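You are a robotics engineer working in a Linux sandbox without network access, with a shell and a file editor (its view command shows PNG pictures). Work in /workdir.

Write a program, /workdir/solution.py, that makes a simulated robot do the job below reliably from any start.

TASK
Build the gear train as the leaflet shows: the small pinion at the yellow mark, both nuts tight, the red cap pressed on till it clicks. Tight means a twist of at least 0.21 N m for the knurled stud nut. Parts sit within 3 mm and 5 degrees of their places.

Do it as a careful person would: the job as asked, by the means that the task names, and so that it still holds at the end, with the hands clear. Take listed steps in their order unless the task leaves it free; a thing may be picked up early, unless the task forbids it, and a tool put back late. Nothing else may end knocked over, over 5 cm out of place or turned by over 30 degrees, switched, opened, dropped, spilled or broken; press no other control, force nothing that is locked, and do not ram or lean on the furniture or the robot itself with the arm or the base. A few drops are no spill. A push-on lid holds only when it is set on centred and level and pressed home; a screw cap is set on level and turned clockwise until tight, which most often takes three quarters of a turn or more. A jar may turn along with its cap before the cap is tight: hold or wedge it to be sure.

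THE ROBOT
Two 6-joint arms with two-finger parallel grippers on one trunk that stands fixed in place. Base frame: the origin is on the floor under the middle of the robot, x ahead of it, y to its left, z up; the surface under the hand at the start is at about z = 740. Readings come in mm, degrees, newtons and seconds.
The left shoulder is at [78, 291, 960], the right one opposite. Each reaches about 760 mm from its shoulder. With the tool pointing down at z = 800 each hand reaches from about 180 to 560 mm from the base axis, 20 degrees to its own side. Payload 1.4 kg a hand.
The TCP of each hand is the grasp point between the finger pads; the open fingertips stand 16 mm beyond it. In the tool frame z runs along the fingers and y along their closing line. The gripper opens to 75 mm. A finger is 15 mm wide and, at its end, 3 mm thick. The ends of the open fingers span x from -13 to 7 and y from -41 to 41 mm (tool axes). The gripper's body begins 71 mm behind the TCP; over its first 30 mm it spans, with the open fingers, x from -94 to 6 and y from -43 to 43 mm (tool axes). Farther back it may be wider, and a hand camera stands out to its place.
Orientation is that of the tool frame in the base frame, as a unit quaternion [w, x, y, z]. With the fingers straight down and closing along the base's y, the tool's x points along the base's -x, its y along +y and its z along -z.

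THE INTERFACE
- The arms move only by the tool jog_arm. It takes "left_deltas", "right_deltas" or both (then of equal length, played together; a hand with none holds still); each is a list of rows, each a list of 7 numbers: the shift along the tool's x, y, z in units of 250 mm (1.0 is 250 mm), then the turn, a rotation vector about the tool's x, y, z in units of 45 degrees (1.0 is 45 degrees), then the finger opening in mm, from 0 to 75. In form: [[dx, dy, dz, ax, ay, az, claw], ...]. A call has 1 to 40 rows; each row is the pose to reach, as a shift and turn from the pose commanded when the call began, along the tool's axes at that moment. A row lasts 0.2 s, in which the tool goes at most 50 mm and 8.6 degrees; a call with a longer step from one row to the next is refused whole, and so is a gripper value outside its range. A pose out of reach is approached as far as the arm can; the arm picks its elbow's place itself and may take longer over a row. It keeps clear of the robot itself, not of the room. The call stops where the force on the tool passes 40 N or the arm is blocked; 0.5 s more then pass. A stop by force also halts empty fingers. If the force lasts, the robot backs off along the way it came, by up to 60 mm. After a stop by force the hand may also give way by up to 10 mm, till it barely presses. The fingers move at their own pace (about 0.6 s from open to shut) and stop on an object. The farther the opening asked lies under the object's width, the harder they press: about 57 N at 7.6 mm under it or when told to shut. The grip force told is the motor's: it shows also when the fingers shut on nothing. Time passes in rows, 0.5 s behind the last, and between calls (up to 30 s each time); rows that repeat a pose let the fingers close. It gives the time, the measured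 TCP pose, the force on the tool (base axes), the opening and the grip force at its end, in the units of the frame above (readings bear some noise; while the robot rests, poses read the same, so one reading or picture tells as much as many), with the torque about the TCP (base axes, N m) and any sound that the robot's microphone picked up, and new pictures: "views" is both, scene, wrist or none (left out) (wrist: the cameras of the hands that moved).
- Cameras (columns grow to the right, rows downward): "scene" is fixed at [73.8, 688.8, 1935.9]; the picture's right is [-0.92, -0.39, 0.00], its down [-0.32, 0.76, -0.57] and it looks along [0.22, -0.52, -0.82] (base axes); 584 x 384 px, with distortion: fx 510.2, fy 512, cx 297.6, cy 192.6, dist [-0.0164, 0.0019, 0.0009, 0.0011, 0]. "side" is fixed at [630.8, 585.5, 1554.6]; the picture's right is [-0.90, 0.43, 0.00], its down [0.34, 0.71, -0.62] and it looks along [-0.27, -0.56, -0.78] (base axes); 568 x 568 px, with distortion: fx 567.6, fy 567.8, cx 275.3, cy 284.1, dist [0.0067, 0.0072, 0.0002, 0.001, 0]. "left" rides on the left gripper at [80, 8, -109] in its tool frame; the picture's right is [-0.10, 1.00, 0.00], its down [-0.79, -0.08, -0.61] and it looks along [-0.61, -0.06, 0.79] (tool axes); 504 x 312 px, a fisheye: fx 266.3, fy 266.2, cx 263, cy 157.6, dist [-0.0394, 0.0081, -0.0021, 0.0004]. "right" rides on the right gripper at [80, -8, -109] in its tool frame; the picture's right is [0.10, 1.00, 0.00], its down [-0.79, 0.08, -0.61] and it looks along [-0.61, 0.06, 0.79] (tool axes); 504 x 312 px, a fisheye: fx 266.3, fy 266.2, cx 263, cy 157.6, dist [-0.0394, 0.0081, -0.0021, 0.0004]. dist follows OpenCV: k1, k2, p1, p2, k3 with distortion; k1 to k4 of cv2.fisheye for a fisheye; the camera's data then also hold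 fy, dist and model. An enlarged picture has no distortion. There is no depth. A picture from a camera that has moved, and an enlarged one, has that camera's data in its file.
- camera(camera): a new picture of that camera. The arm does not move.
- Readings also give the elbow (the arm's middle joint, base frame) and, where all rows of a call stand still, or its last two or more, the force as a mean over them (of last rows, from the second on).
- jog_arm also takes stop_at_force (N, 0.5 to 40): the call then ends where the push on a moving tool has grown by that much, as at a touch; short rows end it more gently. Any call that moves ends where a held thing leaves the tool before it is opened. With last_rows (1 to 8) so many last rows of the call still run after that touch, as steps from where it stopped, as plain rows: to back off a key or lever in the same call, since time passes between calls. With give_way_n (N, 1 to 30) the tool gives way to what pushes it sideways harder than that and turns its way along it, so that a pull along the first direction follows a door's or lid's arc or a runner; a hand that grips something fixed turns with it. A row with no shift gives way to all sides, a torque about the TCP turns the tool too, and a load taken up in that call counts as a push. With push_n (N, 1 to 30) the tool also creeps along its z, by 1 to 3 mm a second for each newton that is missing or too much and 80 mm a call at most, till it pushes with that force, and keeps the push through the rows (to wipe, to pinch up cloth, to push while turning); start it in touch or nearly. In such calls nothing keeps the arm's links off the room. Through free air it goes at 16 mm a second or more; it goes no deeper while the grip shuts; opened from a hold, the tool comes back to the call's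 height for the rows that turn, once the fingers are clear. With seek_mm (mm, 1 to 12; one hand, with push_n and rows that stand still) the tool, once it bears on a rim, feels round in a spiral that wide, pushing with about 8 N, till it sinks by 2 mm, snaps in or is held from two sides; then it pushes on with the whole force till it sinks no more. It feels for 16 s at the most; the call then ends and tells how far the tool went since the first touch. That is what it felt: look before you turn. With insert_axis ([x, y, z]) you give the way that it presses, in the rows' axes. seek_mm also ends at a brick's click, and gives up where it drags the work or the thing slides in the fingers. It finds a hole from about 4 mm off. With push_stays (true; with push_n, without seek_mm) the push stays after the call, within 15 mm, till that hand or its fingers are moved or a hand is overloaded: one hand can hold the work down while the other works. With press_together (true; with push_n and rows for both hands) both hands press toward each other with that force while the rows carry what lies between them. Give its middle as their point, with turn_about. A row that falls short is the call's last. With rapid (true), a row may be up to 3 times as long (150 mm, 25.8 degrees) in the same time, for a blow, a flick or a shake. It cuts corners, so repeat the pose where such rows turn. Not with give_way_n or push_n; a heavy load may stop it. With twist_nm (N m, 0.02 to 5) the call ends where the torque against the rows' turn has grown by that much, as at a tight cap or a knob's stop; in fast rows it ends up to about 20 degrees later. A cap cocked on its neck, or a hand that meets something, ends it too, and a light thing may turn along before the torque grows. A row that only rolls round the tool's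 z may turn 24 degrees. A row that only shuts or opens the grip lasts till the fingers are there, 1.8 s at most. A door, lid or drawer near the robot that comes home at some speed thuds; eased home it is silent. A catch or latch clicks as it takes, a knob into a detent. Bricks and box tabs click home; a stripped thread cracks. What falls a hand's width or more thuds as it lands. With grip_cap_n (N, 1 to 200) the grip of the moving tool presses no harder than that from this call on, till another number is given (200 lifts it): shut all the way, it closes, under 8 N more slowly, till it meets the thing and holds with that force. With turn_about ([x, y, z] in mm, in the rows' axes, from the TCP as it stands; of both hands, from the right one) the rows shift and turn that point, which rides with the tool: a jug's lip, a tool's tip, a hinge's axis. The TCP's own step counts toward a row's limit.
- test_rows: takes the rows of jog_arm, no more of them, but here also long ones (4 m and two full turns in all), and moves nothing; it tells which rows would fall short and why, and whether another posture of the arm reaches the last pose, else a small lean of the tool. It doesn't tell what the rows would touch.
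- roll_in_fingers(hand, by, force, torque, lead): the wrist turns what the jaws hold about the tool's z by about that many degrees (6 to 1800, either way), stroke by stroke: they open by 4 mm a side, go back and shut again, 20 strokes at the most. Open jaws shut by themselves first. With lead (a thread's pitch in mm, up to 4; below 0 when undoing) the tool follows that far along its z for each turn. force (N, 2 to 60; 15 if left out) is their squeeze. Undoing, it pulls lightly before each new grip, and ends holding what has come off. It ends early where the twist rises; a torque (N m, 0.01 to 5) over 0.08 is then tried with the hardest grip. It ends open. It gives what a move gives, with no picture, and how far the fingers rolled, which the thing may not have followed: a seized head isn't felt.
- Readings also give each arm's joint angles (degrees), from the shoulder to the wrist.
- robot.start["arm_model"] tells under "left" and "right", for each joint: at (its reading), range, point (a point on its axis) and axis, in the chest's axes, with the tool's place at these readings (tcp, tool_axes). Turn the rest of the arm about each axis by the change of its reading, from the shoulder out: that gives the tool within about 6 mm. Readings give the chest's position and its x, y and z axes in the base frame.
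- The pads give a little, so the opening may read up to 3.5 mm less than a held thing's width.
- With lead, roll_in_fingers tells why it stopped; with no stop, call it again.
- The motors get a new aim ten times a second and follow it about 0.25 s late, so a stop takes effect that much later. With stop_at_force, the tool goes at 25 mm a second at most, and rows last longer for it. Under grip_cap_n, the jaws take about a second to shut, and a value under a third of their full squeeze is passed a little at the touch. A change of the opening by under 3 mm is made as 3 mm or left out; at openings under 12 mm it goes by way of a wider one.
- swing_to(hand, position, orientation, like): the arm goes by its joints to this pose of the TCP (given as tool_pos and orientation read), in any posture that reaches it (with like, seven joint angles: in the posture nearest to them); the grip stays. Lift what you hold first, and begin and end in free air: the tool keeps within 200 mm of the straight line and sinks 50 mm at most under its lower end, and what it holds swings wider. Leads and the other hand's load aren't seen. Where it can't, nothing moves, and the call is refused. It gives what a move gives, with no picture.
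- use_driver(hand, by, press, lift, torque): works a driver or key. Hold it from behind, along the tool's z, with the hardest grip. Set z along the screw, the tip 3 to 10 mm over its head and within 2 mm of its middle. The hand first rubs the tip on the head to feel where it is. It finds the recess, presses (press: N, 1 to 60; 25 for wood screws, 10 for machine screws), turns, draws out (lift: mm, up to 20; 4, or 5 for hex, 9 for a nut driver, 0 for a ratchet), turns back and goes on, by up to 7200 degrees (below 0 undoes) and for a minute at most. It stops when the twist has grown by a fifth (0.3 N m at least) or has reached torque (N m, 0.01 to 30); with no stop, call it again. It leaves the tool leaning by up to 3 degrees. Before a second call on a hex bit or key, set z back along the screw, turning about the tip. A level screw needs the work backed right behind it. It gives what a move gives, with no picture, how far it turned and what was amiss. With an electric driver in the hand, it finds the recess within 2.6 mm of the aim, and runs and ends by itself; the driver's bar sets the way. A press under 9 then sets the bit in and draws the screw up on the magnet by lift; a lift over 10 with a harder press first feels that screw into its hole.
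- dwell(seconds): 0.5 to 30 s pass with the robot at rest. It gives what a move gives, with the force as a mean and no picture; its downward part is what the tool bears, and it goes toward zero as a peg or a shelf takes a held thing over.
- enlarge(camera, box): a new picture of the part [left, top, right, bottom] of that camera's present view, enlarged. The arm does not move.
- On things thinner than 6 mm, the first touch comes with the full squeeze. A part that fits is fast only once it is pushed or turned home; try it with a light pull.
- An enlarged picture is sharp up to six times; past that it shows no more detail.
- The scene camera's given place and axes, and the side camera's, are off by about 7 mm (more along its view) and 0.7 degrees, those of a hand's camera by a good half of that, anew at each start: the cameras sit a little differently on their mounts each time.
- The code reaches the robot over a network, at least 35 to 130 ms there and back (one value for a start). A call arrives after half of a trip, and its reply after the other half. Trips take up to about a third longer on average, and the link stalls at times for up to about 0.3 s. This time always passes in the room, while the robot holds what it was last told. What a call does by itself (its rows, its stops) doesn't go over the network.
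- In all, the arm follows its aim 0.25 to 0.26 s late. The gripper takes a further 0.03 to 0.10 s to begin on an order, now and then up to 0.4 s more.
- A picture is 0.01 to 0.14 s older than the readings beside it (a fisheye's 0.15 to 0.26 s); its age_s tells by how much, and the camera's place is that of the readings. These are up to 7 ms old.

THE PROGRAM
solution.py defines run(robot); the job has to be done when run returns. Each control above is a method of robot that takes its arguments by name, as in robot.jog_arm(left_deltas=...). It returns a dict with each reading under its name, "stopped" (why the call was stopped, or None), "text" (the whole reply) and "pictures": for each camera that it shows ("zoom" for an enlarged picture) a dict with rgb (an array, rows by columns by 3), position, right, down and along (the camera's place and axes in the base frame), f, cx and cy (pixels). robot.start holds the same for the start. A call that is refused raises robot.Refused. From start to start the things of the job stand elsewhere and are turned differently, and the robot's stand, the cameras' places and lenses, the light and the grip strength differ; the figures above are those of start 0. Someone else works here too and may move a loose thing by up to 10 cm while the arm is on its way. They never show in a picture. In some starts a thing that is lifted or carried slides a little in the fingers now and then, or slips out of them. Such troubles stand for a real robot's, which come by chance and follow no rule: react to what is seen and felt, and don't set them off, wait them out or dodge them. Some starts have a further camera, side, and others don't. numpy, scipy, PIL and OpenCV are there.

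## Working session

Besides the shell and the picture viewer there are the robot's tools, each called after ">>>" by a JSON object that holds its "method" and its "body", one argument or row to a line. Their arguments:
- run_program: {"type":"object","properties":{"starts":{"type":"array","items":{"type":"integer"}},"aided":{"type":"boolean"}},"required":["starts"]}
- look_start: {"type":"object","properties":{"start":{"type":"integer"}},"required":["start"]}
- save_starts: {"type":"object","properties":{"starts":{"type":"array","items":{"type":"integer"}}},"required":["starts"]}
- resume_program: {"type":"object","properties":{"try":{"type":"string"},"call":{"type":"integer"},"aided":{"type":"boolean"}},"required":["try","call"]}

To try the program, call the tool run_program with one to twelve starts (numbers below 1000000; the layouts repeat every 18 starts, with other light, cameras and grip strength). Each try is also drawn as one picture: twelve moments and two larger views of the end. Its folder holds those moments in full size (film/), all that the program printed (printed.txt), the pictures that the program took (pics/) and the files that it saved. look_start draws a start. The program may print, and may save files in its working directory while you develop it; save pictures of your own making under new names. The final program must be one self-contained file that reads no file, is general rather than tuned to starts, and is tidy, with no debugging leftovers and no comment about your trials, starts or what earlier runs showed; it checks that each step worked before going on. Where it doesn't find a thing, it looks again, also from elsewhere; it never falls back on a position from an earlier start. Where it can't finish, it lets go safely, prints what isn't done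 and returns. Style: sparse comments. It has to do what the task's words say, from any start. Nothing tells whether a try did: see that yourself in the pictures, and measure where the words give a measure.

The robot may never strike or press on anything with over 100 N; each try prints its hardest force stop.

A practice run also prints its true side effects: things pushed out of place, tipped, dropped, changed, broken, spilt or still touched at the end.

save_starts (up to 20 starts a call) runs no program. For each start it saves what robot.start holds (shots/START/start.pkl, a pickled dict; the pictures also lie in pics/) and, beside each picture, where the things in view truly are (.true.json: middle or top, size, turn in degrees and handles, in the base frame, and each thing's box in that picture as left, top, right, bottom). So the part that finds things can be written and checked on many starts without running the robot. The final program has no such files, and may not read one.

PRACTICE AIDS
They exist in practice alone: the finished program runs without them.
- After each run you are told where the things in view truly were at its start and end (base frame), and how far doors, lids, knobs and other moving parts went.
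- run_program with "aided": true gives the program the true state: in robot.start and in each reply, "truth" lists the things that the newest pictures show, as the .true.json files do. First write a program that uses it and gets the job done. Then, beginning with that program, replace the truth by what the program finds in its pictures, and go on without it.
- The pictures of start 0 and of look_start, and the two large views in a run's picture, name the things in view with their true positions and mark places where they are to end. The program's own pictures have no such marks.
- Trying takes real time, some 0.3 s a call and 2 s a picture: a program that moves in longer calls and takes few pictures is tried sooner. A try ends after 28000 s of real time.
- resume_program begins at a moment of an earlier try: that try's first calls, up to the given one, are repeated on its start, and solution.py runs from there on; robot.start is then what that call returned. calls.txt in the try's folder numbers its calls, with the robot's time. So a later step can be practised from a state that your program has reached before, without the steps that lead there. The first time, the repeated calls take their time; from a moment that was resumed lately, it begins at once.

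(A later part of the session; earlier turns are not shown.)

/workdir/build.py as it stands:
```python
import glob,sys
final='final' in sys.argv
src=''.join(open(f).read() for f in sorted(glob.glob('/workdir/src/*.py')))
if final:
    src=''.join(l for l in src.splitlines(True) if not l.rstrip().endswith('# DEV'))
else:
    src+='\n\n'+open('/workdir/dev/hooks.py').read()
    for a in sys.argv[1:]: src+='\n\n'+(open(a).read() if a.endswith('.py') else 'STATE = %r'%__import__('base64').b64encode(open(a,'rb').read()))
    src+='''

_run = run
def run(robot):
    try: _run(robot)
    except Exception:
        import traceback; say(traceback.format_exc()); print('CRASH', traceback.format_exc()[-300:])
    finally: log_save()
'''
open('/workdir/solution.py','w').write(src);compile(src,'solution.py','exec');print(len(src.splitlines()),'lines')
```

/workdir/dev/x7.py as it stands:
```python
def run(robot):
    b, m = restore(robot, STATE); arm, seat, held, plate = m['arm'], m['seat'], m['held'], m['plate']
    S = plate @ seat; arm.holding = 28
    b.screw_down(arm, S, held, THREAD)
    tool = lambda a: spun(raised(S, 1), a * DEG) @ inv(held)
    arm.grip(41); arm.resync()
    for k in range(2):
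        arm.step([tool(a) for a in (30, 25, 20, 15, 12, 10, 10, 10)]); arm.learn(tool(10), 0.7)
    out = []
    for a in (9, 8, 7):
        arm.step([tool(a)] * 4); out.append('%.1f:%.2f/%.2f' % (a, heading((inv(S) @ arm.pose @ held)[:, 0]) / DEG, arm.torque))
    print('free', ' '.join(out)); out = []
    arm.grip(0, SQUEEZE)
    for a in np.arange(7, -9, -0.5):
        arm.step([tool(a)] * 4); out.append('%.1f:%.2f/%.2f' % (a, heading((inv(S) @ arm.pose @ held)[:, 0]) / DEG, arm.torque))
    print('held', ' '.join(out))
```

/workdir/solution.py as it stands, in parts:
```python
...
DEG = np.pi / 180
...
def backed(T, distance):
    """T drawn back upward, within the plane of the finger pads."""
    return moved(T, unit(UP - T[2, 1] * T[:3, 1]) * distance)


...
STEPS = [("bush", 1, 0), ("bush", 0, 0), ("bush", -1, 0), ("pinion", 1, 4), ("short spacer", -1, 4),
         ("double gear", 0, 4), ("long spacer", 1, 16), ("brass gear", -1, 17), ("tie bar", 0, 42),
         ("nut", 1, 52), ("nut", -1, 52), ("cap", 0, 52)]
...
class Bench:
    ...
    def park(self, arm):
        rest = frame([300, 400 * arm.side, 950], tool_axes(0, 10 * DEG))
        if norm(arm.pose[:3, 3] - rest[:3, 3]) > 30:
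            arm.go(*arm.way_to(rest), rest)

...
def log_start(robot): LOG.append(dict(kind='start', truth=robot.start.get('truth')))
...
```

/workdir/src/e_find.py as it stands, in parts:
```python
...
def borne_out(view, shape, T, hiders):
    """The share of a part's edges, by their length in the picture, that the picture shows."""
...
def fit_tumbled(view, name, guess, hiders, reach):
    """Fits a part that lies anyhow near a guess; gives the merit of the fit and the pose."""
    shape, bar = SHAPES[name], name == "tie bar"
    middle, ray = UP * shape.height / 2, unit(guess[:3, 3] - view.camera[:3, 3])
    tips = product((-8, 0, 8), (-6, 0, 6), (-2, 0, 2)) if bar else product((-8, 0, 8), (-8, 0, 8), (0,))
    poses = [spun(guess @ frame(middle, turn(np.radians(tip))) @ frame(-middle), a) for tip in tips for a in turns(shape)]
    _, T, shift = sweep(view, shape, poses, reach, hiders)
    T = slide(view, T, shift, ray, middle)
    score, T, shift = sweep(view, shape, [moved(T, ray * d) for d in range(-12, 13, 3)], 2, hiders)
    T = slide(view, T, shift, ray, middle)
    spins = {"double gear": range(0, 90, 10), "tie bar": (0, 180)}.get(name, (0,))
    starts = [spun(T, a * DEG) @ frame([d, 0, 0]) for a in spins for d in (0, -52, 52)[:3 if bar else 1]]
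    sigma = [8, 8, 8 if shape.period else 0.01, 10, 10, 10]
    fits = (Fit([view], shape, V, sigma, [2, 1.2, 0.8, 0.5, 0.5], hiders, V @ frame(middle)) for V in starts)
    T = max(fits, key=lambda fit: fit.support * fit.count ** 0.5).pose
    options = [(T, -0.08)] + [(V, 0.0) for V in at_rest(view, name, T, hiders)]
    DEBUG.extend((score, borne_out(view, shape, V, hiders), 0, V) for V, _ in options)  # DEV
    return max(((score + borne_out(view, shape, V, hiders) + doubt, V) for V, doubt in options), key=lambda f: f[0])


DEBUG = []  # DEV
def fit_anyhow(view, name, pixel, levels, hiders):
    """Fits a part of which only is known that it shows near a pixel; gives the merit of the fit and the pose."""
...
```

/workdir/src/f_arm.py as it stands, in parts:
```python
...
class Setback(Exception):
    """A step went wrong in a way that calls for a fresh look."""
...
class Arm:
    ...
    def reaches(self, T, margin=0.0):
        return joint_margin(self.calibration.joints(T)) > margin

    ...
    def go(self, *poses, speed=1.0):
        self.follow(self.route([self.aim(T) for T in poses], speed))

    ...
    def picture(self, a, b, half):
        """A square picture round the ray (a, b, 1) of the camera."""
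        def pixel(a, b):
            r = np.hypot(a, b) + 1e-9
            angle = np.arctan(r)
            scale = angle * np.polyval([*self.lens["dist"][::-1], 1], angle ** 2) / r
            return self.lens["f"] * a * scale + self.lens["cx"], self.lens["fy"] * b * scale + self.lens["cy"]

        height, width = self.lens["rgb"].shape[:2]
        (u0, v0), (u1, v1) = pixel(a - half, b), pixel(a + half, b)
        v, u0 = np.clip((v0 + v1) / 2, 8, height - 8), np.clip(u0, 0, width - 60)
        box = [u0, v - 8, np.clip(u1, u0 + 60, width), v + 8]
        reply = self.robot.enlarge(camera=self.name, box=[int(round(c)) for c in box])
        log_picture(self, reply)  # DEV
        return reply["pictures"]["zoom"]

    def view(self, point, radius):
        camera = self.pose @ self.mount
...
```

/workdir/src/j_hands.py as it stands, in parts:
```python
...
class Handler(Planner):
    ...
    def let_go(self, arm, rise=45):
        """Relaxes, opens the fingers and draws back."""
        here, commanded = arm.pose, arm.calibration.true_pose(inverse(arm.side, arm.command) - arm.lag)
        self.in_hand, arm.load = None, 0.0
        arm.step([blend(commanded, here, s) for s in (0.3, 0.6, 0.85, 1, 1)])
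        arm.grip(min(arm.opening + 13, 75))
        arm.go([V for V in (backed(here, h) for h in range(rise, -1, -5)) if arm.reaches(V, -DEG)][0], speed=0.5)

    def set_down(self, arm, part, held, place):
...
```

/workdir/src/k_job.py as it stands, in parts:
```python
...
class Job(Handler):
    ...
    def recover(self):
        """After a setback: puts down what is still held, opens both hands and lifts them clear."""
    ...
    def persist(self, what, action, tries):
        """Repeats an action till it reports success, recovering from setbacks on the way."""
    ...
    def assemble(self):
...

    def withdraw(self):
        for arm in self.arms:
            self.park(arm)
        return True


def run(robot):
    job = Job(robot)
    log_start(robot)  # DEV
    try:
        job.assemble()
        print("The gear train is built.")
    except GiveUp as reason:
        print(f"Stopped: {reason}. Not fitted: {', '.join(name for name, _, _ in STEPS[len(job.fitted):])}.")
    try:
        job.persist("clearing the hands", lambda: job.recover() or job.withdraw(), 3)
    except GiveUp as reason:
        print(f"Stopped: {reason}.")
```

>>> {"method": "resume_program", "body": {
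  "try": "025_start154",
  "call": 266
}}

```text
start 154: the program ran to its end; ended at 850 s after 126 calls; force stops 0; side effects: none; picture: runs/026_start154/film.png
truly, at the start (base frame, mm): bronze gear bush middle [296.0, -25.0, 761.0], turned -29.0 degrees; bronze gear bush middle [275.0, -123.0, 761.0], turned -170.0 degrees; bronze gear bush middle [277.0, 83.0, 761.0], turned 47.0 degrees; small pinion middle [527.0, 75.0, 746.0], turned -16.0 degrees; short spacer middle [505.0, 145.0, 746.0], turned 47.0 degrees; long spacer middle [283.0, 216.0, 752.0], turned 170.0 degrees; double gear middle [396.0, -327.0, 758.0], turned -169.0 degrees; brass gear middle [328.0, -458.0, 752.0], turned -168.0 degrees; orange tie bar middle [514.0, -321.0, 745.0], turned 136.0 degrees; knurled stud nut middle [512.0, -70.0, 749.0], turned -166.0 degrees; knurled stud nut middle [611.0, 152.0, 749.0], turned -79.0 degrees; red dust cap middle [513.0, -133.0, 748.0], turned -46.0 degrees; green gear quadrant middle [405.0, -100.0, 784.0], turned -90.0 degrees
truly, at the end (base frame, mm): bronze gear bush middle [405.0, -100.0, 783.0], turned -40.0 degrees; bronze gear bush middle [405.0, -48.0, 783.0], turned 165.0 degrees; bronze gear bush middle [405.0, -152.0, 783.0], turned 20.0 degrees; small pinion middle [405.0, -48.0, 772.0], turned -51.0 degrees; short spacer middle [405.0, -152.0, 772.0], turned 20.0 degrees; long spacer middle [405.0, -48.0, 790.0], turned 153.0 degrees; double gear middle [405.0, -100.0, 784.0], turned -101.0 degrees; brass gear middle [405.0, -152.0, 791.0], turned -70.0 degrees; orange tie bar middle [405.0, -100.0, 809.0], turned -90.0 degrees; knurled stud nut middle [405.0, -48.0, 823.0], turned 153.0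 degrees; knurled stud nut middle [611.0, 152.0, 749.0], turned -79.0 degrees; red dust cap middle [513.0, -133.0, 748.0], turned -46.0 degrees; green gear quadrant middle [405.0, -100.0, 784.0], turned -90.0 degrees; leaflet middle [753.0, -140.0, 873.0], turned -97.0 degrees
CRASH aim(T, push) for T, push in zip(poses, pushes)], claws, **options)
    ~~~~~~~~~~~^^^^^^^^^^^^^^^^^^^^^^^^^^^^^^^^^^^^^^^^^^^^^^^^^^^^^^^^^^^^^^^^^^^^^^^^^
  File "solution.py", line 886, in follow
    raise Setback(str(refusal))
<run_path>.Setback: row 1 steps farther than a row can; nothing moved
```

```bash
cd /workdir && sed -i 's/for a in (30, 25, 20, 15, 12, 10, 10, 10)/for a in (35, 30, 25, 20, 15, 12, 10, 10, 10)[4 * k:]/' dev/x7.py && python build.py dev/x7.py runs/025_start154/state_266.pkl
```

```text
2074 lines
```

>>> {"method": "resume_program", "body": {
  "try": "025_start154",
  "call": 266
}}

```text
start 154: the program ran to its end; ended at 920 s after 170 calls; force stops 0; side effects: gear nut0 is still touched; picture: runs/027_start154/film.png
truly, at the start (base frame, mm): bronze gear bush middle [296.0, -25.0, 761.0], turned -29.0 degrees; bronze gear bush middle [275.0, -123.0, 761.0], turned -170.0 degrees; bronze gear bush middle [277.0, 83.0, 761.0], turned 47.0 degrees; small pinion middle [527.0, 75.0, 746.0], turned -16.0 degrees; short spacer middle [505.0, 145.0, 746.0], turned 47.0 degrees; long spacer middle [283.0, 216.0, 752.0], turned 170.0 degrees; double gear middle [396.0, -327.0, 758.0], turned -169.0 degrees; brass gear middle [328.0, -458.0, 752.0], turned -168.0 degrees; orange tie bar middle [514.0, -321.0, 745.0], turned 136.0 degrees; knurled stud nut middle [512.0, -70.0, 749.0], turned -166.0 degrees; knurled stud nut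 middle [611.0, 152.0, 749.0], turned -79.0 degrees; red dust cap middle [513.0, -133.0, 748.0], turned -46.0 degrees; green gear quadrant middle [405.0, -100.0, 784.0], turned -90.0 degrees
truly, at the end (base frame, mm): small pinion middle [405.0, -48.0, 772.0], turned -51.0 degrees; long spacer middle [405.0, -48.0, 790.0], turned 153.0 degrees; double gear middle [405.0, -100.0, 784.0], turned -101.0 degrees; brass gear middle [405.0, -152.0, 791.0], turned -70.0 degrees; orange tie bar middle [404.0, -100.0, 809.0], turned -90.0 degrees; knurled stud nut middle [405.0, -48.0, 823.0], turned 144.0 degrees; knurled stud nut middle [611.0, 152.0, 749.0], turned -79.0 degrees; red dust cap middle [513.0, -133.0, 748.0], turned -46.0 degrees; green gear quadrant middle [405.0, -100.0, 784.0], turned -90.0 degrees; leaflet middle [753.0, -140.0, 873.0], turned -97.0 degrees
free 9.0:8.99/0.05 8.0:8.23/0.03 7.0:7.08/0.01
held 7.0:6.96/0.07 6.5:6.95/0.10 6.0:6.83/0.12 5.5:6.69/0.19 5.0:6.58/0.28 4.5:6.32/0.27 4.0:6.11/0.28 3.5:5.84/0.29 3.0:5.48/0.39 2.5:5.07/0.38 2.0:4.83/0.38 1.5:4.24/0.45 1.0:3.88/0.41 0.5:3.36/0.45 0.0:2.89/0.46 -0.5:2.63/0.50 -1.0:2.27/0.47 -1.5:1.75/0.49 -2.0:1.16/0.49 -2.5:0.70/0.47 -3.0:0.19/0.49 -3.5:-0.18/0.49 -4.0:-0.91/0.48 -4.5:-1.28/0.44 -5.0:-1.75/0.49 -5.5:-2.22/0.47 -6.0:-2.95/0.49 -6.5:-3.33/0.43 -7.0:-3.69/0.50 -7.5:-4.28/0.48 -8.0:-4.74/0.48 -8.5:-5.22/0.48
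```

```bash
cd /workdir && cat dev/t46.py; python dev/t46.py 025_start159 985 1012 | cut -c1-220; grep "PLAN nut" runs/025_start159/trace.txt
```

```text
from lib import *
L=raw('/workdir/runs/'+sys.argv[1]);t0,t1=float(sys.argv[2]),float(sys.argv[3])
for e in L:
    if e['kind']=='move' and t0<=e['time']<=t1:
        s=1 if e['arm']=='left' else -1;qc=inverse(s,e['command'])
        print('%.0f'%e['time'],e['arm'],'cmd',qc/DEG,'q-cmd',(e['q']-qc)/DEG,e['claw'],e['opening'],e['force'],[x[60:200] for x in e['extra']],e['stopped'])
986 left cmd [-48.25  57.16  52.5   55.37  12.45  33.22] q-cmd [-0.07 -0.27 -0.46  0.24 -0.05 -0.39] 41 40.8 [-1.1  1.8  0.2] [] None
989 left cmd [-50.98  57.57  48.93  58.24 -13.1  -46.07] q-cmd [ 0.22 -1.15  1.45 -0.95  0.46  0.35] 41 40.8 [-1.9  3.2  0.5] [] None
991 left cmd [-50.98  57.57  48.93  58.24 -13.1  -46.07] q-cmd [ 0.07 -0.71  0.53 -0.75  0.38  0.12] 0 26.8 [ 1.  -1.1  1.8] [] None
994 left cmd [-48.33  57.38  52.13  55.49  12.35  33.24] q-cmd [-0.11 -1.73  0.06 -1.51 -0.12 -0.75] 0 26.8 [-3.   3.4  1.9] [] None
996 left cmd [-48.33  57.38  52.13  55.49  12.35  33.24] q-cmd [-0.08 -0.73  0.02 -0.46 -0.07 -0.57] 41 40.8 [-0.5 -1.3  1.6] [] None
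999 left cmd [-51.06  57.79  48.56  58.35 -13.19 -46.06] q-cmd [ 0.25 -0.89  0.73 -0.52  0.13  0.35] 41 40.8 [-2.2  3.4 -1. ] [] None
1001 left cmd [-51.06  57.79  48.56  58.35 -13.19 -46.06] q-cmd [ 0.21 -0.44 -0.24 -0.16  0.43  0.28] 0 26.2 [ 1.6 -0.5  1.1] [] None
1004 left cmd [-48.38  57.27  52.55  55.18  12.55  33.25] q-cmd [-0.15 -1.66 -0.37 -1.54 -0.27 -0.82] 0 26.2 [-2.   2.4  3.3] [] None
1006 left cmd [-48.38  57.27  52.55  55.18  12.55  33.25] q-cmd [-0.19 -1.8  -0.38 -1.51 -0.3  -0.86] 41 41.2 [ 1.4 -1.   0.8] ["w 1 (row 1: the arm can't take that pose from this posture; short by 0.0 mm and 3.0 degrees
1007 left cmd [-48.28  56.2   42.83  62.98  12.63  32.69] q-cmd [ 0.09 -3.18 12.36 -7.91 -0.24  0.2 ] 41 41.2 [ 0.8 -0.9 -1.1] [] None
  580 c292 p123 PLAN nut 3.16 left 50 [-15.28  37.9  105.87  20.02  -0.24  -6.02] [-40.76  40.27  81.96  41.36   2.28   2.7 ]
  922 c437 p132 PLAN nut 5.09 left 50 [-24.57  45.73  91.77  21.27   3.87   6.5 ] [-49.57  53.24  59.21  46.    -0.33  -5.74]
 1018 c480 p139 PLAN nut 3.02 right 50 [ 32.3   25.91 102.73  32.11   1.77  -2.92] [ 32.3   26.61 103.51  30.63   1.77  -2.92]
```

```bash
cd /workdir && python - <<'E'
def rep(p,old,new):
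    s=open(p).read();assert s.count(old)==1,(old,s.count(old));open(p,'w').write(s.replace(old,new))
rep('src/e_find.py','''    DEBUG.extend((score, borne_out(view, shape, V, hiders), 0, V) for V, _ in options)  # DEV
''','')
rep('src/e_find.py','DEBUG = []  # DEV\n','')
rep('src/f_arm.py','''        reply = self.robot.enlarge(camera=self.name, box=[int(round(c)) for c in box])
''','''        try:
            reply = self.robot.enlarge(camera=self.name, box=[int(round(c)) for c in box])
        except self.robot.Refused as refusal:
            raise Setback(str(refusal))
''')
rep('src/j_hands.py','''        arm.go([V for V in (backed(here, h) for h in range(rise, -1, -5)) if arm.reaches(V, -DEG)][0], speed=0.5)
''','''        arm.go(next((V for h in range(rise, 0, -5) for V in [backed(here, h)] if arm.reaches(V, -DEG)), here), speed=0.5)
''')
s=open('src/k_job.py').read();i=s.index('    def withdraw(self):')
s=s[:i]+'''    def withdraw(self):
        self.recover()
        for arm in self.arms:
            self.park(arm)
        return True


def run(robot):
    job = Job(robot)
    log_start(robot)  # DEV
    try:
        job.assemble()
        print("The gear train is built.")
    except GiveUp as reason:
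        print(f"Stopped: {reason}. Not fitted: {', '.join(name for name, _, _ in STEPS[len(job.fitted):])}.")
    finally:
        try:
            job.persist("clearing the hands", job.withdraw, 4)
        except GiveUp as reason:
            print(f"Stopped: {reason}.")
'''
open('src/k_job.py','w').write(s)
E
python build.py final; python -m pyflakes solution.py 2>&1 | head; awk 'length>130' solution.py | wc -l; python - <<'E'
import re
s=open('/workdir/solution.py').read()
for n in set(re.findall(r'def (\w+)',s))|set(re.findall(r'^([A-Z_]+)\b',s,re.M))|set(re.findall(r'self\.(\w+)',s)):
    if len(re.findall(r'\b%s\b'%n,s))<2: print('unused',n)
E
grep -n "torque\b" solution.py
```

```text
1961 lines
python3.13: No module named pyflakes
5
unused run
853:        self.opening, self.torque = reply[self.name + "_grip_width"], reply[self.name + "_torque"][2]
1772:        """Turns a nut clockwise, stroke by stroke, till it has twice resisted the tightening torque."""
1797:                if "torque grew" not in str(arm.reply["stopped"]):
```

```bash
cd /workdir && python - <<'E'
def rep(p,old,new):
    s=open(p).read();assert s.count(old)==1,(old,s.count(old));open(p,'w').write(s.replace(old,new))
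rep('src/f_arm.py','''        self.opening, self.torque = reply[self.name + "_grip_width"], reply[self.name + "_torque"][2]
        self.force = np.array(reply[self.name + "_ft_force"])  # DEV
''','''        self.opening = reply[self.name + "_grip_width"]
        self.force, self.torque = np.array(reply[self.name + "_ft_force"]), reply[self.name + "_torque"][2]  # DEV
''')
E
python build.py final; awk 'length>125 {print FILENAME":"FNR": "$0}' src/*.py | grep -v DEV; python build.py
```

```text
1961 lines
src/b_shapes.py:55:         return np.vstack([self.fixed] + [self.under] * int(eye[2] < 0.5 * norm(eye[:2])) + [flanks(eye, *w) for w in self.walls])
src/b_shapes.py:184:                          [(9.2, 0), (8.2, 1), (8.2, 23), (9.2, 24)], [(8.2, 23), (9.2, 24), (14.35, 24), (15, 23.35), (15, 12)],
src/e_find.py:22:         score = np.maximum(score, sum(cv2.filter2D(m, -1, band * f(angle) / band.sum()) for m, f in ((a, np.cos), (b, np.sin))))
src/e_find.py:40:     own, rest = (np.median(np.log(view.sample(view.project(apply(T, P))[None], 0.7)[0]) @ [[0, 1, 0], [1, -1, -1], [0, 0, 1]], 0)
src/e_find.py:77:     top, body = (apply(plate, list(product(*np.outer(np.subtract(Plate.half, 9 * k), [-1, 1]), (0, -22 * (1 - k))))) for k in (1, 0))
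src/e_find.py:154:     return [Fit([view], shape, V, [0.3, 0.3, 6, 10, 10, 1], [2, 1.2, 0.8, 0.5, 0.5], hiders, frame(middle_of(shape, V))).pose]
src/e_find.py:243:     fit = Fit([view], fingers, slide(view, T, shift, mount[:3, 2]), [0.4] * 3 + [5] * 3, [2, 1, 0.5, 0.3], (), mount, frame())
src/g_plan.py:65:         points += [(a, s * (opening / 2 + t), z) for a in np.linspace(7, x, 2 if z > 0 else 4) for t in (0, thick) for s in (-1, 1)]
src/g_plan.py:91:     return [block(T @ frame([100 + d / 2, 0, 0]), (100 - d / 2, half_width), 8, TABLE + 2 * d + 25) for d in range(0, 135, 12)]
src/g_plan.py:125:     near_body = T[0, 3] < 300 and min(clearance(apply(backed(forward(arm.side, q), h), skin), [PLATFORM]) for h in (0, 40)) < 9
src/h_bench.py:50:     return score, refine(view, name, slide(view, T, shift, UP, UP * SHAPES[name].height * 0.7), [1.5, 1.5, 0.7, 0.7, 6], hiders, T)
src/h_bench.py:100:             blocks += [block(self.plate @ frame([0, 52 * k, 0]), (0, 0), 5, Plate.level + top) for k, top in Plate.studs.items()]
src/h_bench.py:260:         rivals = [(p.shape, p.pose) for p in self.loose if not p.lost] + [(p.shape, self.plate @ p.pose) for p in self.fitted]
src/h_bench.py:261:         taken = any(norm(middle_of(s, V) - middle_of(shape, T)) < 9 or s.inside(apply(inv(V), core)).mean() > 0.25 for s, V in rivals)
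src/h_bench.py:268:         standing = [f for f in self.spot_parts(arm, view, [part.name]) if not any(p.covers(f) for p in self.loose if not p.lost)]
src/k_job.py:71:         ledges = {"bush": [top], "tie bar": [top], "double gear": [42 - z, 16 - z], "nut": [], "cap": []}.get(part.name, [42 - z])
src/k_job.py:114:                 options = [o for spot in self.free_spots(part)[:12] for o in self.setting_down(part, Plan(0, arm, arm.pose), spot)]
2057 lines
```

>>> {"method": "run_program", "body": {
  "starts": [180,181,182,183,184,185,186,187,188,189,190,191]
}}

```text
start 180: the program ran to its end; ended at 1270 s after 560 calls; force stops 0; side effects: none; picture: runs/028_start180/film.png
truly, at the start (base frame, mm): bronze gear bush middle [651.0, 208.0, 761.0], turned -5.0 degrees; bronze gear bush middle [290.0, 99.0, 761.0], turned 170.0 degrees; bronze gear bush middle [586.0, -30.0, 761.0], turned -147.0 degrees; small pinion middle [442.0, 255.0, 746.0], turned 151.0 degrees; short spacer middle [475.0, 367.0, 746.0], turned 38.0 degrees; long spacer middle [269.0, 290.0, 752.0], turned -169.0 degrees; double gear middle [280.0, -184.0, 758.0], turned -4.0 degrees; brass gear middle [434.0, -398.0, 752.0], turned -122.0 degrees; orange tie bar middle [317.0, -391.0, 745.0], turned 94.0 degrees; knurled stud nut middle [444.0, 195.0, 749.0], turned -113.0 degrees; knurled stud nut middle [398.0, 139.0, 749.0], turned 160.0 degrees; red dust cap middle [503.0, -255.0, 748.0], turned -89.0 degrees; green gear quadrant middle [405.0, -50.0, 784.0], turned -90.0 degrees
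truly, at the end (base frame, mm): bronze gear bush middle [405.0, -102.0, 783.0], turned -53.0 degrees; bronze gear bush middle [405.0, 2.0, 783.0], turned 170.0 degrees; bronze gear bush middle [405.0, -50.0, 783.0], turned -158.0 degrees; small pinion middle [405.0, 2.0, 772.0], turned 145.0 degrees; short spacer middle [405.0, -102.0, 772.0], turned -33.0 degrees; long spacer middle [405.0, 3.0, 790.0], turned -160.0 degrees; double gear middle [405.0, -50.0, 784.0], turned -1.0 degrees; brass gear middle [405.0, -102.0, 791.0], turned -63.0 degrees; orange tie bar middle [405.0, -50.0, 809.0], turned -90.0 degrees; knurled stud nut middle [405.0, 2.0, 823.0], turned -165.0 degrees; knurled stud nut middle [405.0, -102.0, 823.0], turned 122.0 degrees; red dust cap middle [405.0, -50.0, 822.0], turned -66.0 degrees; green gear quadrant middle [405.0, -50.0, 784.0], turned -90.0 degrees
The gear train is built.

start 181: the program ran to its end; ended at 1257 s after 567 calls; force stops 0; side effects: none; picture: runs/028_start181/film.png
truly, at the start (base frame, mm): bronze gear bush middle [243.0, 338.0, 761.0], turned -56.0 degrees; bronze gear bush middle [254.0, 77.0, 761.0], turned -40.0 degrees; bronze gear bush middle [253.0, 285.0, 761.0], turned 18.0 degrees; small pinion middle [338.0, 226.0, 746.0], turned 132.0 degrees; short spacer middle [450.0, 16.0, 746.0], turned -11.0 degrees; long spacer middle [461.0, 121.0, 752.0], turned 171.0 degrees; double gear middle [294.0, -203.0, 758.0], turned -141.0 degrees; brass gear middle [291.0, -344.0, 752.0], turned -7.0 degrees; orange tie bar middle [398.0, -276.0, 745.0], turned -87.0 degrees; knurled stud nut middle [507.0, 161.0, 749.0], turned -91.0 degrees; knurled stud nut middle [416.0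, 237.0, 749.0], turned 2.0 degrees; red dust cap middle [471.0, -198.0, 748.0], turned -13.0 degrees; green gear quadrant middle [355.0, 0.0, 784.0], turned -90.0 degrees
truly, at the end (base frame, mm): bronze gear bush middle [355.0, -52.0, 783.0], turned 179.0 degrees; bronze gear bush middle [355.0, 52.0, 783.0], turned -29.0 degrees; bronze gear bush middle [355.0, 0.0, 783.0], turned 30.0 degrees; small pinion middle [355.0, 52.0, 772.0], turned 103.0 degrees; short spacer middle [355.0, -52.0, 772.0], turned -35.0 degrees; long spacer middle [355.0, 52.0, 790.0], turned 137.0 degrees; double gear middle [355.0, 0.0, 784.0], turned -112.0 degrees; brass gear middle [355.0, -52.0, 791.0], turned 106.0 degrees; orange tie bar middle [355.0, 0.0, 809.0], turned -90.0 degrees; knurled stud nut middle [355.0, -52.0, 823.0], turned -128.0 degrees; knurled stud nut middle [355.0, 52.0, 823.0], turned -49.0 degrees; red dust cap middle [355.0, 0.0, 822.0], turned 33.0 degrees; leaflet middle [600.0, -97.0, 873.0], turned -90.0 degrees; green gear quadrant middle [355.0, 0.0, 784.0], turned -90.0 degrees
The gear train is built.

start 182: the program ran to its end; ended at 1325 s after 625 calls; force stops 0; side effects: none; picture: runs/028_start182/film.png
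truly, at the start (base frame, mm): bronze gear bush middle [494.0, 247.0, 761.0], turned -113.0 degrees; bronze gear bush middle [343.0, -48.0, 761.0], turned -175.0 degrees; bronze gear bush middle [339.0, 235.0, 761.0], turned 116.0 degrees; small pinion middle [352.0, 126.0, 746.0], turned 57.0 degrees; short spacer middle [325.0, -1.0, 746.0], turned 36.0 degrees; long spacer middle [545.0, 40.0, 752.0], turned -24.0 degrees; double gear middle [418.0, -194.0, 758.0], turned -146.0 degrees; brass gear middle [453.0, -397.0, 752.0], turned 41.0 degrees; orange tie bar middle [550.0, -131.0, 745.0], turned -82.0 degrees; knurled stud nut middle [429.0, 162.0, 749.0], turned -55.0 degrees; knurled stud nut middle [711.0, 283.0, 749.0], turned -127.0 degrees; red dust cap middle [562.0, -260.0, 748.0], turned -75.0 degrees; green gear quadrant middle [455.0, 0.0, 784.0], turned -90.0 degrees
truly, at the end (base frame, mm): bronze gear bush middle [455.0, 52.0, 783.0], turned -137.0 degrees; bronze gear bush middle [455.0, -52.0, 783.0], turned 173.0 degrees; bronze gear bush middle [455.0, 0.0, 783.0], turned 94.0 degrees; small pinion middle [455.0, 52.0, 772.0], turned 66.0 degrees; short spacer middle [455.0, -52.0, 772.0], turned 24.0 degrees; long spacer middle [455.0, 52.0, 790.0], turned -24.0 degrees; double gear middle [455.0, 0.0, 784.0], turned -113.0 degrees; brass gear middle [455.0, -52.0, 791.0], turned 106.0 degrees; orange tie bar middle [455.0, 0.0, 809.0], turned -90.0 degrees; knurled stud nut middle [455.0, 52.0, 823.0], turned -81.0 degrees; knurled stud nut middle [455.0, -52.0, 823.0], turned -152.0 degrees; red dust cap middle [455.0, 0.0, 822.0], turned -43.0 degrees
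fitting the nut: the nut is not where it was seen
The gear train is built.

start 183: the program ran to its end; ended at 1273 s after 583 calls; force stops 0; side effects: none; picture: runs/028_start183/film.png
truly, at the start (base frame, mm): bronze gear bush middle [461.0, -35.0, 761.0], turned -62.0 degrees; bronze gear bush middle [191.0, -104.0, 761.0], turned 16.0 degrees; bronze gear bush middle [287.0, 239.0, 761.0], turned 84.0 degrees; small pinion middle [329.0, 61.0, 746.0], turned 67.0 degrees; short spacer middle [388.0, -21.0, 746.0], turned -89.0 degrees; long spacer middle [430.0, 233.0, 752.0], turned 33.0 degrees; double gear middle [237.0, -287.0, 758.0], turned -177.0 degrees; brass gear middle [259.0, -453.0, 752.0], turned -117.0 degrees; orange tie bar middle [445.0, -422.0, 745.0], turned -139.0 degrees; knurled stud nut middle [388.0, 177.0, 749.0], turned -135.0 degrees; knurled stud nut middle [476.0, 20.0, 749.0], turned -107.0 degrees; red dust cap middle [409.0, -273.0, 748.0], turned 81.0 degrees; green gear quadrant middle [305.0, -100.0, 784.0], turned -90.0 degrees; leaflet middle [657.0, -73.0, 873.0], turned -95.0 degrees
truly, at the end (base frame, mm): bronze gear bush middle [305.0, -48.0, 783.0], turned -51.0 degrees; bronze gear bush middle [305.0, -152.0, 783.0], turned 28.0 degrees; bronze gear bush middle [305.0, -100.0, 783.0], turned 49.0 degrees; small pinion middle [305.0, -48.0, 772.0], turned 82.0 degrees; short spacer middle [305.0, -152.0, 772.0], turned -44.0 degrees; long spacer middle [305.0, -48.0, 790.0], turned -11.0 degrees; double gear middle [305.0, -100.0, 784.0], turned 157.0 degrees; brass gear middle [305.0, -152.0, 791.0], turned 16.0 degrees; orange tie bar middle [305.0, -100.0, 809.0],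 turned -90.0 degrees; knurled stud nut middle [305.0, -48.0, 823.0], turned 175.0 degrees; knurled stud nut middle [305.0, -152.0, 823.0], turned -123.0 degrees; red dust cap middle [305.0, -100.0, 822.0], turned 114.0 degrees; green gear quadrant middle [305.0, -100.0, 784.0], turned -90.0 degrees
fitting the pinion: the pinion is not where it was seen
The gear train is built.

start 184: the program ran to its end; ended at 1279 s after 569 calls; force stops 0; side effects: none; picture: runs/028_start184/film.png
truly, at the start (base frame, mm): bronze gear bush middle [594.0, 261.0, 761.0], turned 93.0 degrees; bronze gear bush middle [312.0, -21.0, 761.0], turned -85.0 degrees; bronze gear bush middle [302.0, 179.0, 761.0], turned -141.0 degrees; small pinion middle [528.0, 64.0, 746.0], turned 143.0 degrees; short spacer middle [256.0, 232.0, 746.0], turned 6.0 degrees; long spacer middle [507.0, 276.0, 752.0], turned -58.0 degrees; double gear middle [335.0, -245.0, 758.0], turned -66.0 degrees; brass gear middle [414.0, -373.0, 752.0], turned -173.0 degrees; orange tie bar middle [556.0, -382.0, 745.0], turned -153.0 degrees; knurled stud nut middle [596.0, 17.0, 749.0], turned -129.0 degrees; knurled stud nut middle [511.0, 128.0, 749.0], turned 104.0 degrees; red dust cap middle [566.0, -171.0, 748.0], turned -19.0 degrees; green gear quadrant middle [405.0, -50.0, 784.0], turned -90.0 degrees
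truly, at the end (base frame, mm): bronze gear bush middle [405.0, -102.0, 783.0], turned 28.0 degrees; bronze gear bush middle [405.0, -50.0, 783.0], turned -103.0 degrees; bronze gear bush middle [405.0, 2.0, 783.0], turned -151.0 degrees; small pinion middle [405.0, 2.0, 772.0], turned 112.0 degrees; short spacer middle [405.0, -102.0, 772.0], turned 30.0 degrees; long spacer middle [405.0, 2.0, 790.0], turned -104.0 degrees; double gear middle [406.0, -50.0, 784.0], turned -12.0 degrees; brass gear middle [405.0, -101.0, 791.0], turned -90.0 degrees; orange tie bar middle [405.0, -50.0, 809.0], turned -90.0 degrees; knurled stud nut middle [405.0, -102.0, 823.0], turned -147.0 degrees; knurled stud nut middle [405.0, 2.0, 823.0], turned 66.0 degrees; red dust cap middle [405.0, -50.0, 822.0], turned 2.0 degrees; green gear quadrant middle [405.0, -50.0, 784.0], turned -90.0 degrees
The gear train is built.

start 185: the program ran to its end; ended at 1185 s after 544 calls; force stops 0; side effects: none; picture: runs/028_start185/film.png
truly, at the start (base frame, mm): bronze gear bush middle [256.0, 78.0, 761.0], turned -109.0 degrees; bronze gear bush middle [257.0, 370.0, 761.0], turned 12.0 degrees; bronze gear bush middle [416.0, 450.0, 761.0], turned 21.0 degrees; small pinion middle [257.0, 158.0, 746.0], turned -83.0 degrees; short spacer middle [343.0, 244.0, 746.0], turned 66.0 degrees; long spacer middle [449.0, 116.0, 752.0], turned 9.0 degrees; double gear middle [257.0, -238.0, 758.0], turned 8.0 degrees; brass gear middle [245.0, -384.0, 752.0], turned -88.0 degrees; orange tie bar middle [482.0, -88.0, 745.0], turned -126.0 degrees; knurled stud nut middle [448.0, 172.0, 749.0], turned 112.0 degrees; knurled stud nut middle [418.0, 245.0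, 749.0], turned -113.0 degrees; red dust cap middle [436.0, -201.0, 748.0], turned 133.0 degrees; green gear quadrant middle [355.0, 0.0, 784.0], turned -90.0 degrees; leaflet middle [706.0, 20.0, 873.0], turned -100.0 degrees
truly, at the end (base frame, mm): bronze gear bush middle [355.0, 0.0, 783.0], turned -88.0 degrees; bronze gear bush middle [355.0, -52.0, 783.0], turned -106.0 degrees; bronze gear bush middle [355.0, 52.0, 783.0], turned -48.0 degrees; small pinion middle [355.0, 52.0, 772.0], turned -57.0 degrees; short spacer middle [355.0, -52.0, 772.0], turned 26.0 degrees; long spacer middle [355.0, 52.0, 790.0], turned -5.0 degrees; double gear middle [355.0, 0.0, 784.0], turned 2.0 degrees; brass gear middle [356.0, -52.0, 791.0], turned 44.0 degrees; orange tie bar middle [354.0, 0.0, 809.0], turned -90.0 degrees; knurled stud nut middle [355.0, -52.0, 823.0], turned 72.0 degrees; knurled stud nut middle [355.0, 52.0, 823.0], turned -166.0 degrees; red dust cap middle [355.0, 0.0, 822.0], turned 166.0 degrees; green gear quadrant middle [355.0, 0.0, 784.0], turned -90.0 degrees
The gear train is built.

start 186: the program ran to its end; ended at 1240 s after 549 calls; force stops 0; side effects: none; picture: runs/028_start186/film.png
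truly, at the start (base frame, mm): bronze gear bush middle [303.0, 20.0, 761.0], turned -160.0 degrees; bronze gear bush middle [303.0, -63.0, 761.0], turned -40.0 degrees; bronze gear bush middle [470.0, 272.0, 761.0], turned -143.0 degrees; small pinion middle [471.0, 169.0, 746.0], turned -76.0 degrees; short spacer middle [382.0, 192.0, 746.0], turned -29.0 degrees; long spacer middle [514.0, -31.0, 752.0], turned -44.0 degrees; double gear middle [382.0, -297.0, 758.0], turned 83.0 degrees; brass gear middle [321.0, -409.0, 752.0], turned -77.0 degrees; orange tie bar middle [401.0, -198.0, 745.0], turned 9.0 degrees; knurled stud nut middle [317.0, 183.0, 749.0], turned -175.0 degrees; knurled stud nut middle [536.0, 313.0, 749.0], turned 130.0 degrees; red dust cap middle [520.0, -113.0, 748.0], turned 122.0 degrees; green gear quadrant middle [405.0, 0.0, 784.0], turned -90.0 degrees
truly, at the end (base frame, mm): bronze gear bush middle [405.0, -52.0, 783.0], turned -172.0 degrees; bronze gear bush middle [405.0, 0.0, 783.0], turned -46.0 degrees; bronze gear bush middle [405.0, 52.0, 783.0], turned -167.0 degrees; small pinion middle [405.0, 52.0, 772.0], turned -114.0 degrees; short spacer middle [405.0, -52.0, 772.0], turned -21.0 degrees; long spacer middle [404.0, 52.0, 790.0], turned -44.0 degrees; double gear middle [405.0, 0.0, 784.0], turned 168.0 degrees; brass gear middle [405.0, -52.0, 791.0], turned 10.0 degrees; orange tie bar middle [405.0, 0.0, 809.0], turned -90.0 degrees; knurled stud nut middle [405.0, -52.0, 823.0], turned 158.0 degrees; knurled stud nut middle [405.0, 52.0, 823.0], turned 80.0 degrees; red dust cap middle [405.0, 0.0, 822.0], turned 132.0 degrees
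fitting the short spacer: the short spacer was missed
The gear train is built.

start 187: the program ran to its end; ended at 1274 s after 585 calls; force stops 0; side effects: none; picture: runs/028_start187/film.png
truly, at the start (base frame, mm): bronze gear bush middle [291.0, 208.0, 761.0], turned 48.0 degrees; bronze gear bush middle [499.0, -26.0, 761.0], turned 132.0 degrees; bronze gear bush middle [345.0, 110.0, 761.0], turned -41.0 degrees; small pinion middle [456.0, 137.0, 746.0], turned -122.0 degrees; short spacer middle [471.0, 331.0, 746.0], turned -138.0 degrees; long spacer middle [263.0, 102.0, 752.0], turned -54.0 degrees; double gear middle [358.0, -267.0, 758.0], turned 170.0 degrees; brass gear middle [315.0, -385.0, 752.0], turned -135.0 degrees; orange tie bar middle [472.0, -270.0, 745.0], turned 71.0 degrees; knurled stud nut middle [519.0, 208.0, 749.0], turned 149.0 degrees; knurled stud nut middle [547.0, 292.0, 749.0], turned -76.0 degrees; red dust cap middle [468.0, -400.0, 748.0], turned -1.0 degrees; green gear quadrant middle [405.0, -50.0, 784.0], turned -90.0 degrees; leaflet middle [685.0, -61.0, 873.0], turned -91.0 degrees
truly, at the end (base frame, mm): bronze gear bush middle [405.0, -102.0, 783.0], turned 38.0 degrees; bronze gear bush middle [405.0, 2.0, 783.0], turned 146.0 degrees; bronze gear bush middle [405.0, -50.0, 783.0], turned -55.0 degrees; small pinion middle [405.0, 2.0, 772.0], turned -125.0 degrees; short spacer middle [405.0, -102.0, 772.0], turned 166.0 degrees; long spacer middle [405.0, 2.0, 790.0], turned -19.0 degrees; double gear middle [405.0, -50.0, 784.0], turned 171.0 degrees; brass gear middle [405.0, -102.0, 791.0], turned -50.0 degrees; orange tie bar middle [405.0, -50.0, 809.0], turned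 -90.0 degrees; knurled stud nut middle [405.0, 2.0, 823.0], turned 101.0 degrees; knurled stud nut middle [405.0, -102.0, 823.0], turned -148.0 degrees; red dust cap middle [405.0, -50.0, 822.0], turned 45.0 degrees; green gear quadrant middle [405.0, -50.0, 784.0], turned -90.0 degrees
fitting the double gear: the double gear is not where it was seen
The gear train is built.

start 188: the program ran to its end; ended at 1278 s after 585 calls; force stops 0; side effects: none; picture: runs/028_start188/film.png
truly, at the start (base frame, mm): bronze gear bush middle [319.0, 402.0, 761.0], turned 88.0 degrees; bronze gear bush middle [214.0, 131.0, 761.0], turned 35.0 degrees; bronze gear bush middle [674.0, 126.0, 761.0], turned 169.0 degrees; small pinion middle [286.0, 147.0, 746.0], turned -53.0 degrees; short spacer middle [380.0, 125.0, 746.0], turned -87.0 degrees; long spacer middle [463.0, 32.0, 752.0], turned 82.0 degrees; double gear middle [338.0, -235.0, 758.0], turned 72.0 degrees; brass gear middle [395.0, -455.0, 752.0], turned 72.0 degrees; orange tie bar middle [217.0, -110.0, 745.0], turned -101.0 degrees; knurled stud nut middle [531.0, 137.0, 749.0], turned -11.0 degrees; knurled stud nut middle [397.0, 240.0, 749.0], turned 49.0 degrees; red dust cap middle [530.0, -108.0, 748.0], turned -102.0 degrees; green gear quadrant middle [355.0, -50.0, 784.0], turned -90.0 degrees; leaflet middle [667.0, -134.0, 873.0], turned -92.0 degrees
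truly, at the end (base frame, mm): bronze gear bush middle [355.0, 2.0, 783.0], turned 21.0 degrees; bronze gear bush middle [355.0, -50.0, 783.0], turned 19.0 degrees; bronze gear bush middle [355.0, -102.0, 783.0], turned 125.0 degrees; small pinion middle [355.0, 2.0, 772.0], turned -58.0 degrees; short spacer middle [355.0, -102.0, 772.0], turned -120.0 degrees; long spacer middle [355.0, 2.0, 790.0], turned 71.0 degrees; double gear middle [355.0, -50.0, 784.0], turned 112.0 degrees; brass gear middle [355.0, -102.0, 791.0], turned 164.0 degrees; orange tie bar middle [355.0, -50.0, 809.0], turned -90.0 degrees; knurled stud nut middle [355.0, -102.0, 823.0], turned -61.0 degrees; knurled stud nut middle [355.0, 2.0, 823.0], turned 0.0 degrees; red dust cap middle [355.0, -50.0, 822.0], turned -56.0 degrees; green gear quadrant middle [355.0, -50.0, 784.0], turned -90.0 degrees
The gear train is built.

start 189: the program ran to its end; ended at 1267 s after 572 calls; force stops 0; side effects: none; picture: runs/028_start189/film.png
truly, at the start (base frame, mm): bronze gear bush middle [474.0, 134.0, 761.0], turned -131.0 degrees; bronze gear bush middle [282.0, 176.0, 761.0], turned 96.0 degrees; bronze gear bush middle [213.0, -20.0, 761.0], turned -157.0 degrees; small pinion middle [307.0, 66.0, 746.0], turned 16.0 degrees; short spacer middle [307.0, 130.0, 746.0], turned -16.0 degrees; long spacer middle [440.0, -98.0, 752.0], turned 43.0 degrees; double gear middle [234.0, -193.0, 758.0], turned -96.0 degrees; brass gear middle [338.0, -401.0, 752.0], turned -162.0 degrees; orange tie bar middle [475.0, -392.0, 745.0], turned 152.0 degrees; knurled stud nut middle [470.0, 43.0, 749.0], turned -14.0 degrees; knurled stud nut middle [483.0,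 308.0, 749.0], turned -171.0 degrees; red dust cap middle [452.0, -160.0, 748.0], turned 125.0 degrees; green gear quadrant middle [355.0, -100.0, 784.0], turned -90.0 degrees; leaflet middle [677.0, -159.0, 873.0], turned -84.0 degrees
truly, at the end (base frame, mm): bronze gear bush middle [355.0, -48.0, 783.0], turned -166.0 degrees; bronze gear bush middle [355.0, -100.0, 783.0], turned 85.0 degrees; bronze gear bush middle [355.0, -152.0, 783.0], turned -113.0 degrees; small pinion middle [355.0, -48.0, 772.0], turned -27.0 degrees; short spacer middle [355.0, -152.0, 772.0], turned -59.0 degrees; long spacer middle [355.0, -48.0, 790.0], turned 54.0 degrees; double gear middle [355.0, -100.0, 784.0], turned -101.0 degrees; brass gear middle [355.0, -152.0, 791.0], turned -80.0 degrees; orange tie bar middle [355.0, -100.0, 809.0], turned -90.0 degrees; knurled stud nut middle [355.0, -152.0, 823.0], turned -55.0 degrees; knurled stud nut middle [355.0, -48.0, 823.0], turned 117.0 degrees; red dust cap middle [355.0, -100.0, 822.0], turned 136.0 degrees; green gear quadrant middle [355.0, -100.0, 784.0], turned -90.0 degrees; leaflet middle [677.0, -159.0, 873.0], turned -84.0 degrees
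fitting the bush: the bush is not where it was seen
The gear train is built.

start 190: the program ran to its end; ended at 1267 s after 555 calls; force stops 0; side effects: none; picture: runs/028_start190/film.png
truly, at the start (base frame, mm): bronze gear bush middle [296.0, -25.0, 761.0], turned -29.0 degrees; bronze gear bush middle [275.0, -123.0, 761.0], turned -170.0 degrees; bronze gear bush middle [277.0, 83.0, 761.0], turned 47.0 degrees; small pinion middle [527.0, 75.0, 746.0], turned -16.0 degrees; short spacer middle [505.0, 145.0, 746.0], turned 47.0 degrees; long spacer middle [283.0, 216.0, 752.0], turned 170.0 degrees; double gear middle [396.0, -327.0, 758.0], turned -169.0 degrees; brass gear middle [328.0, -458.0, 752.0], turned -168.0 degrees; orange tie bar middle [514.0, -321.0, 745.0], turned 136.0 degrees; knurled stud nut middle [512.0, -70.0, 749.0], turned -166.0 degrees; knurled stud nut middle [611.0, 152.0, 749.0], turned -79.0 degrees; red dust cap middle [513.0, -133.0, 748.0], turned -46.0 degrees; green gear quadrant middle [405.0, -100.0, 784.0], turned -90.0 degrees
truly, at the end (base frame, mm): bronze gear bush middle [405.0, -100.0, 783.0], turned -37.0 degrees; bronze gear bush middle [405.0, -48.0, 783.0], turned 167.0 degrees; bronze gear bush middle [405.0, -152.0, 783.0], turned 5.0 degrees; small pinion middle [405.0, -48.0, 772.0], turned -50.0 degrees; short spacer middle [405.0, -152.0, 772.0], turned 16.0 degrees; long spacer middle [405.0, -48.0, 790.0], turned 153.0 degrees; double gear middle [405.0, -100.0, 784.0], turned -101.0 degrees; brass gear middle [405.0, -152.0, 791.0], turned -80.0 degrees; orange tie bar middle [405.0, -100.0, 809.0], turned -90.0 degrees; knurled stud nut middle [405.0,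 -48.0, 823.0], turned 152.0 degrees; knurled stud nut middle [405.0, -152.0, 823.0], turned -140.0 degrees; red dust cap middle [405.0, -100.0, 822.0], turned -47.0 degrees; green gear quadrant middle [405.0, -100.0, 784.0], turned -90.0 degrees
The gear train is built.

start 191: the program ran to its end; ended at 1465 s after 650 calls; force stops 0; side effects: none; picture: runs/028_start191/film.png
truly, at the start (base frame, mm): bronze gear bush middle [402.0, 371.0, 761.0], turned 69.0 degrees; bronze gear bush middle [365.0, 64.0, 761.0], turned 50.0 degrees; bronze gear bush middle [383.0, 297.0, 761.0], turned -13.0 degrees; small pinion middle [476.0, 156.0, 746.0], turned 83.0 degrees; short spacer middle [489.0, 331.0, 746.0], turned 17.0 degrees; long spacer middle [608.0, 244.0, 752.0], turned 102.0 degrees; double gear middle [391.0, -122.0, 758.0], turned 4.0 degrees; brass gear middle [459.0, -400.0, 752.0], turned -104.0 degrees; orange tie bar middle [624.0, -189.0, 745.0], turned -76.0 degrees; knurled stud nut middle [566.0, 107.0, 749.0], turned -32.0 degrees; knurled stud nut middle [627.0, 102.0, 749.0], turned -177.0 degrees; red dust cap middle [468.0, -319.0, 748.0], turned -174.0 degrees; green gear quadrant middle [505.0, -50.0, 784.0], turned -90.0 degrees
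truly, at the end (base frame, mm): bronze gear bush middle [505.0, -102.0, 783.0], turned -18.0 degrees; bronze gear bush middle [505.0, -50.0, 783.0], turned 27.0 degrees; bronze gear bush middle [505.0, 2.0, 783.0], turned -51.0 degrees; small pinion middle [505.0, 2.0, 772.0], turned 1.0 degrees; short spacer middle [505.0, -102.0, 772.0], turned -49.0 degrees; long spacer middle [505.0, 2.0, 790.0], turned 28.0 degrees; double gear middle [505.0, -50.0, 784.0], turned 47.0 degrees; brass gear middle [505.0, -102.0, 791.0], turned -46.0 degrees; orange tie bar middle [505.0, -50.0, 809.0], turned -90.0 degrees; knurled stud nut middle [505.0, 2.0, 823.0], turned -61.0 degrees; knurled stud nut middle [505.0, -102.0, 823.0], turned 143.0 degrees; red dust cap middle [505.0, -50.0, 822.0], turned -139.0 degrees; green gear quadrant middle [505.0, -50.0, 784.0], turned -90.0 degrees
fitting the tie bar: the tie bar is not where it was seen
fitting the nut: a pose was out of reach
The gear train is built.
```

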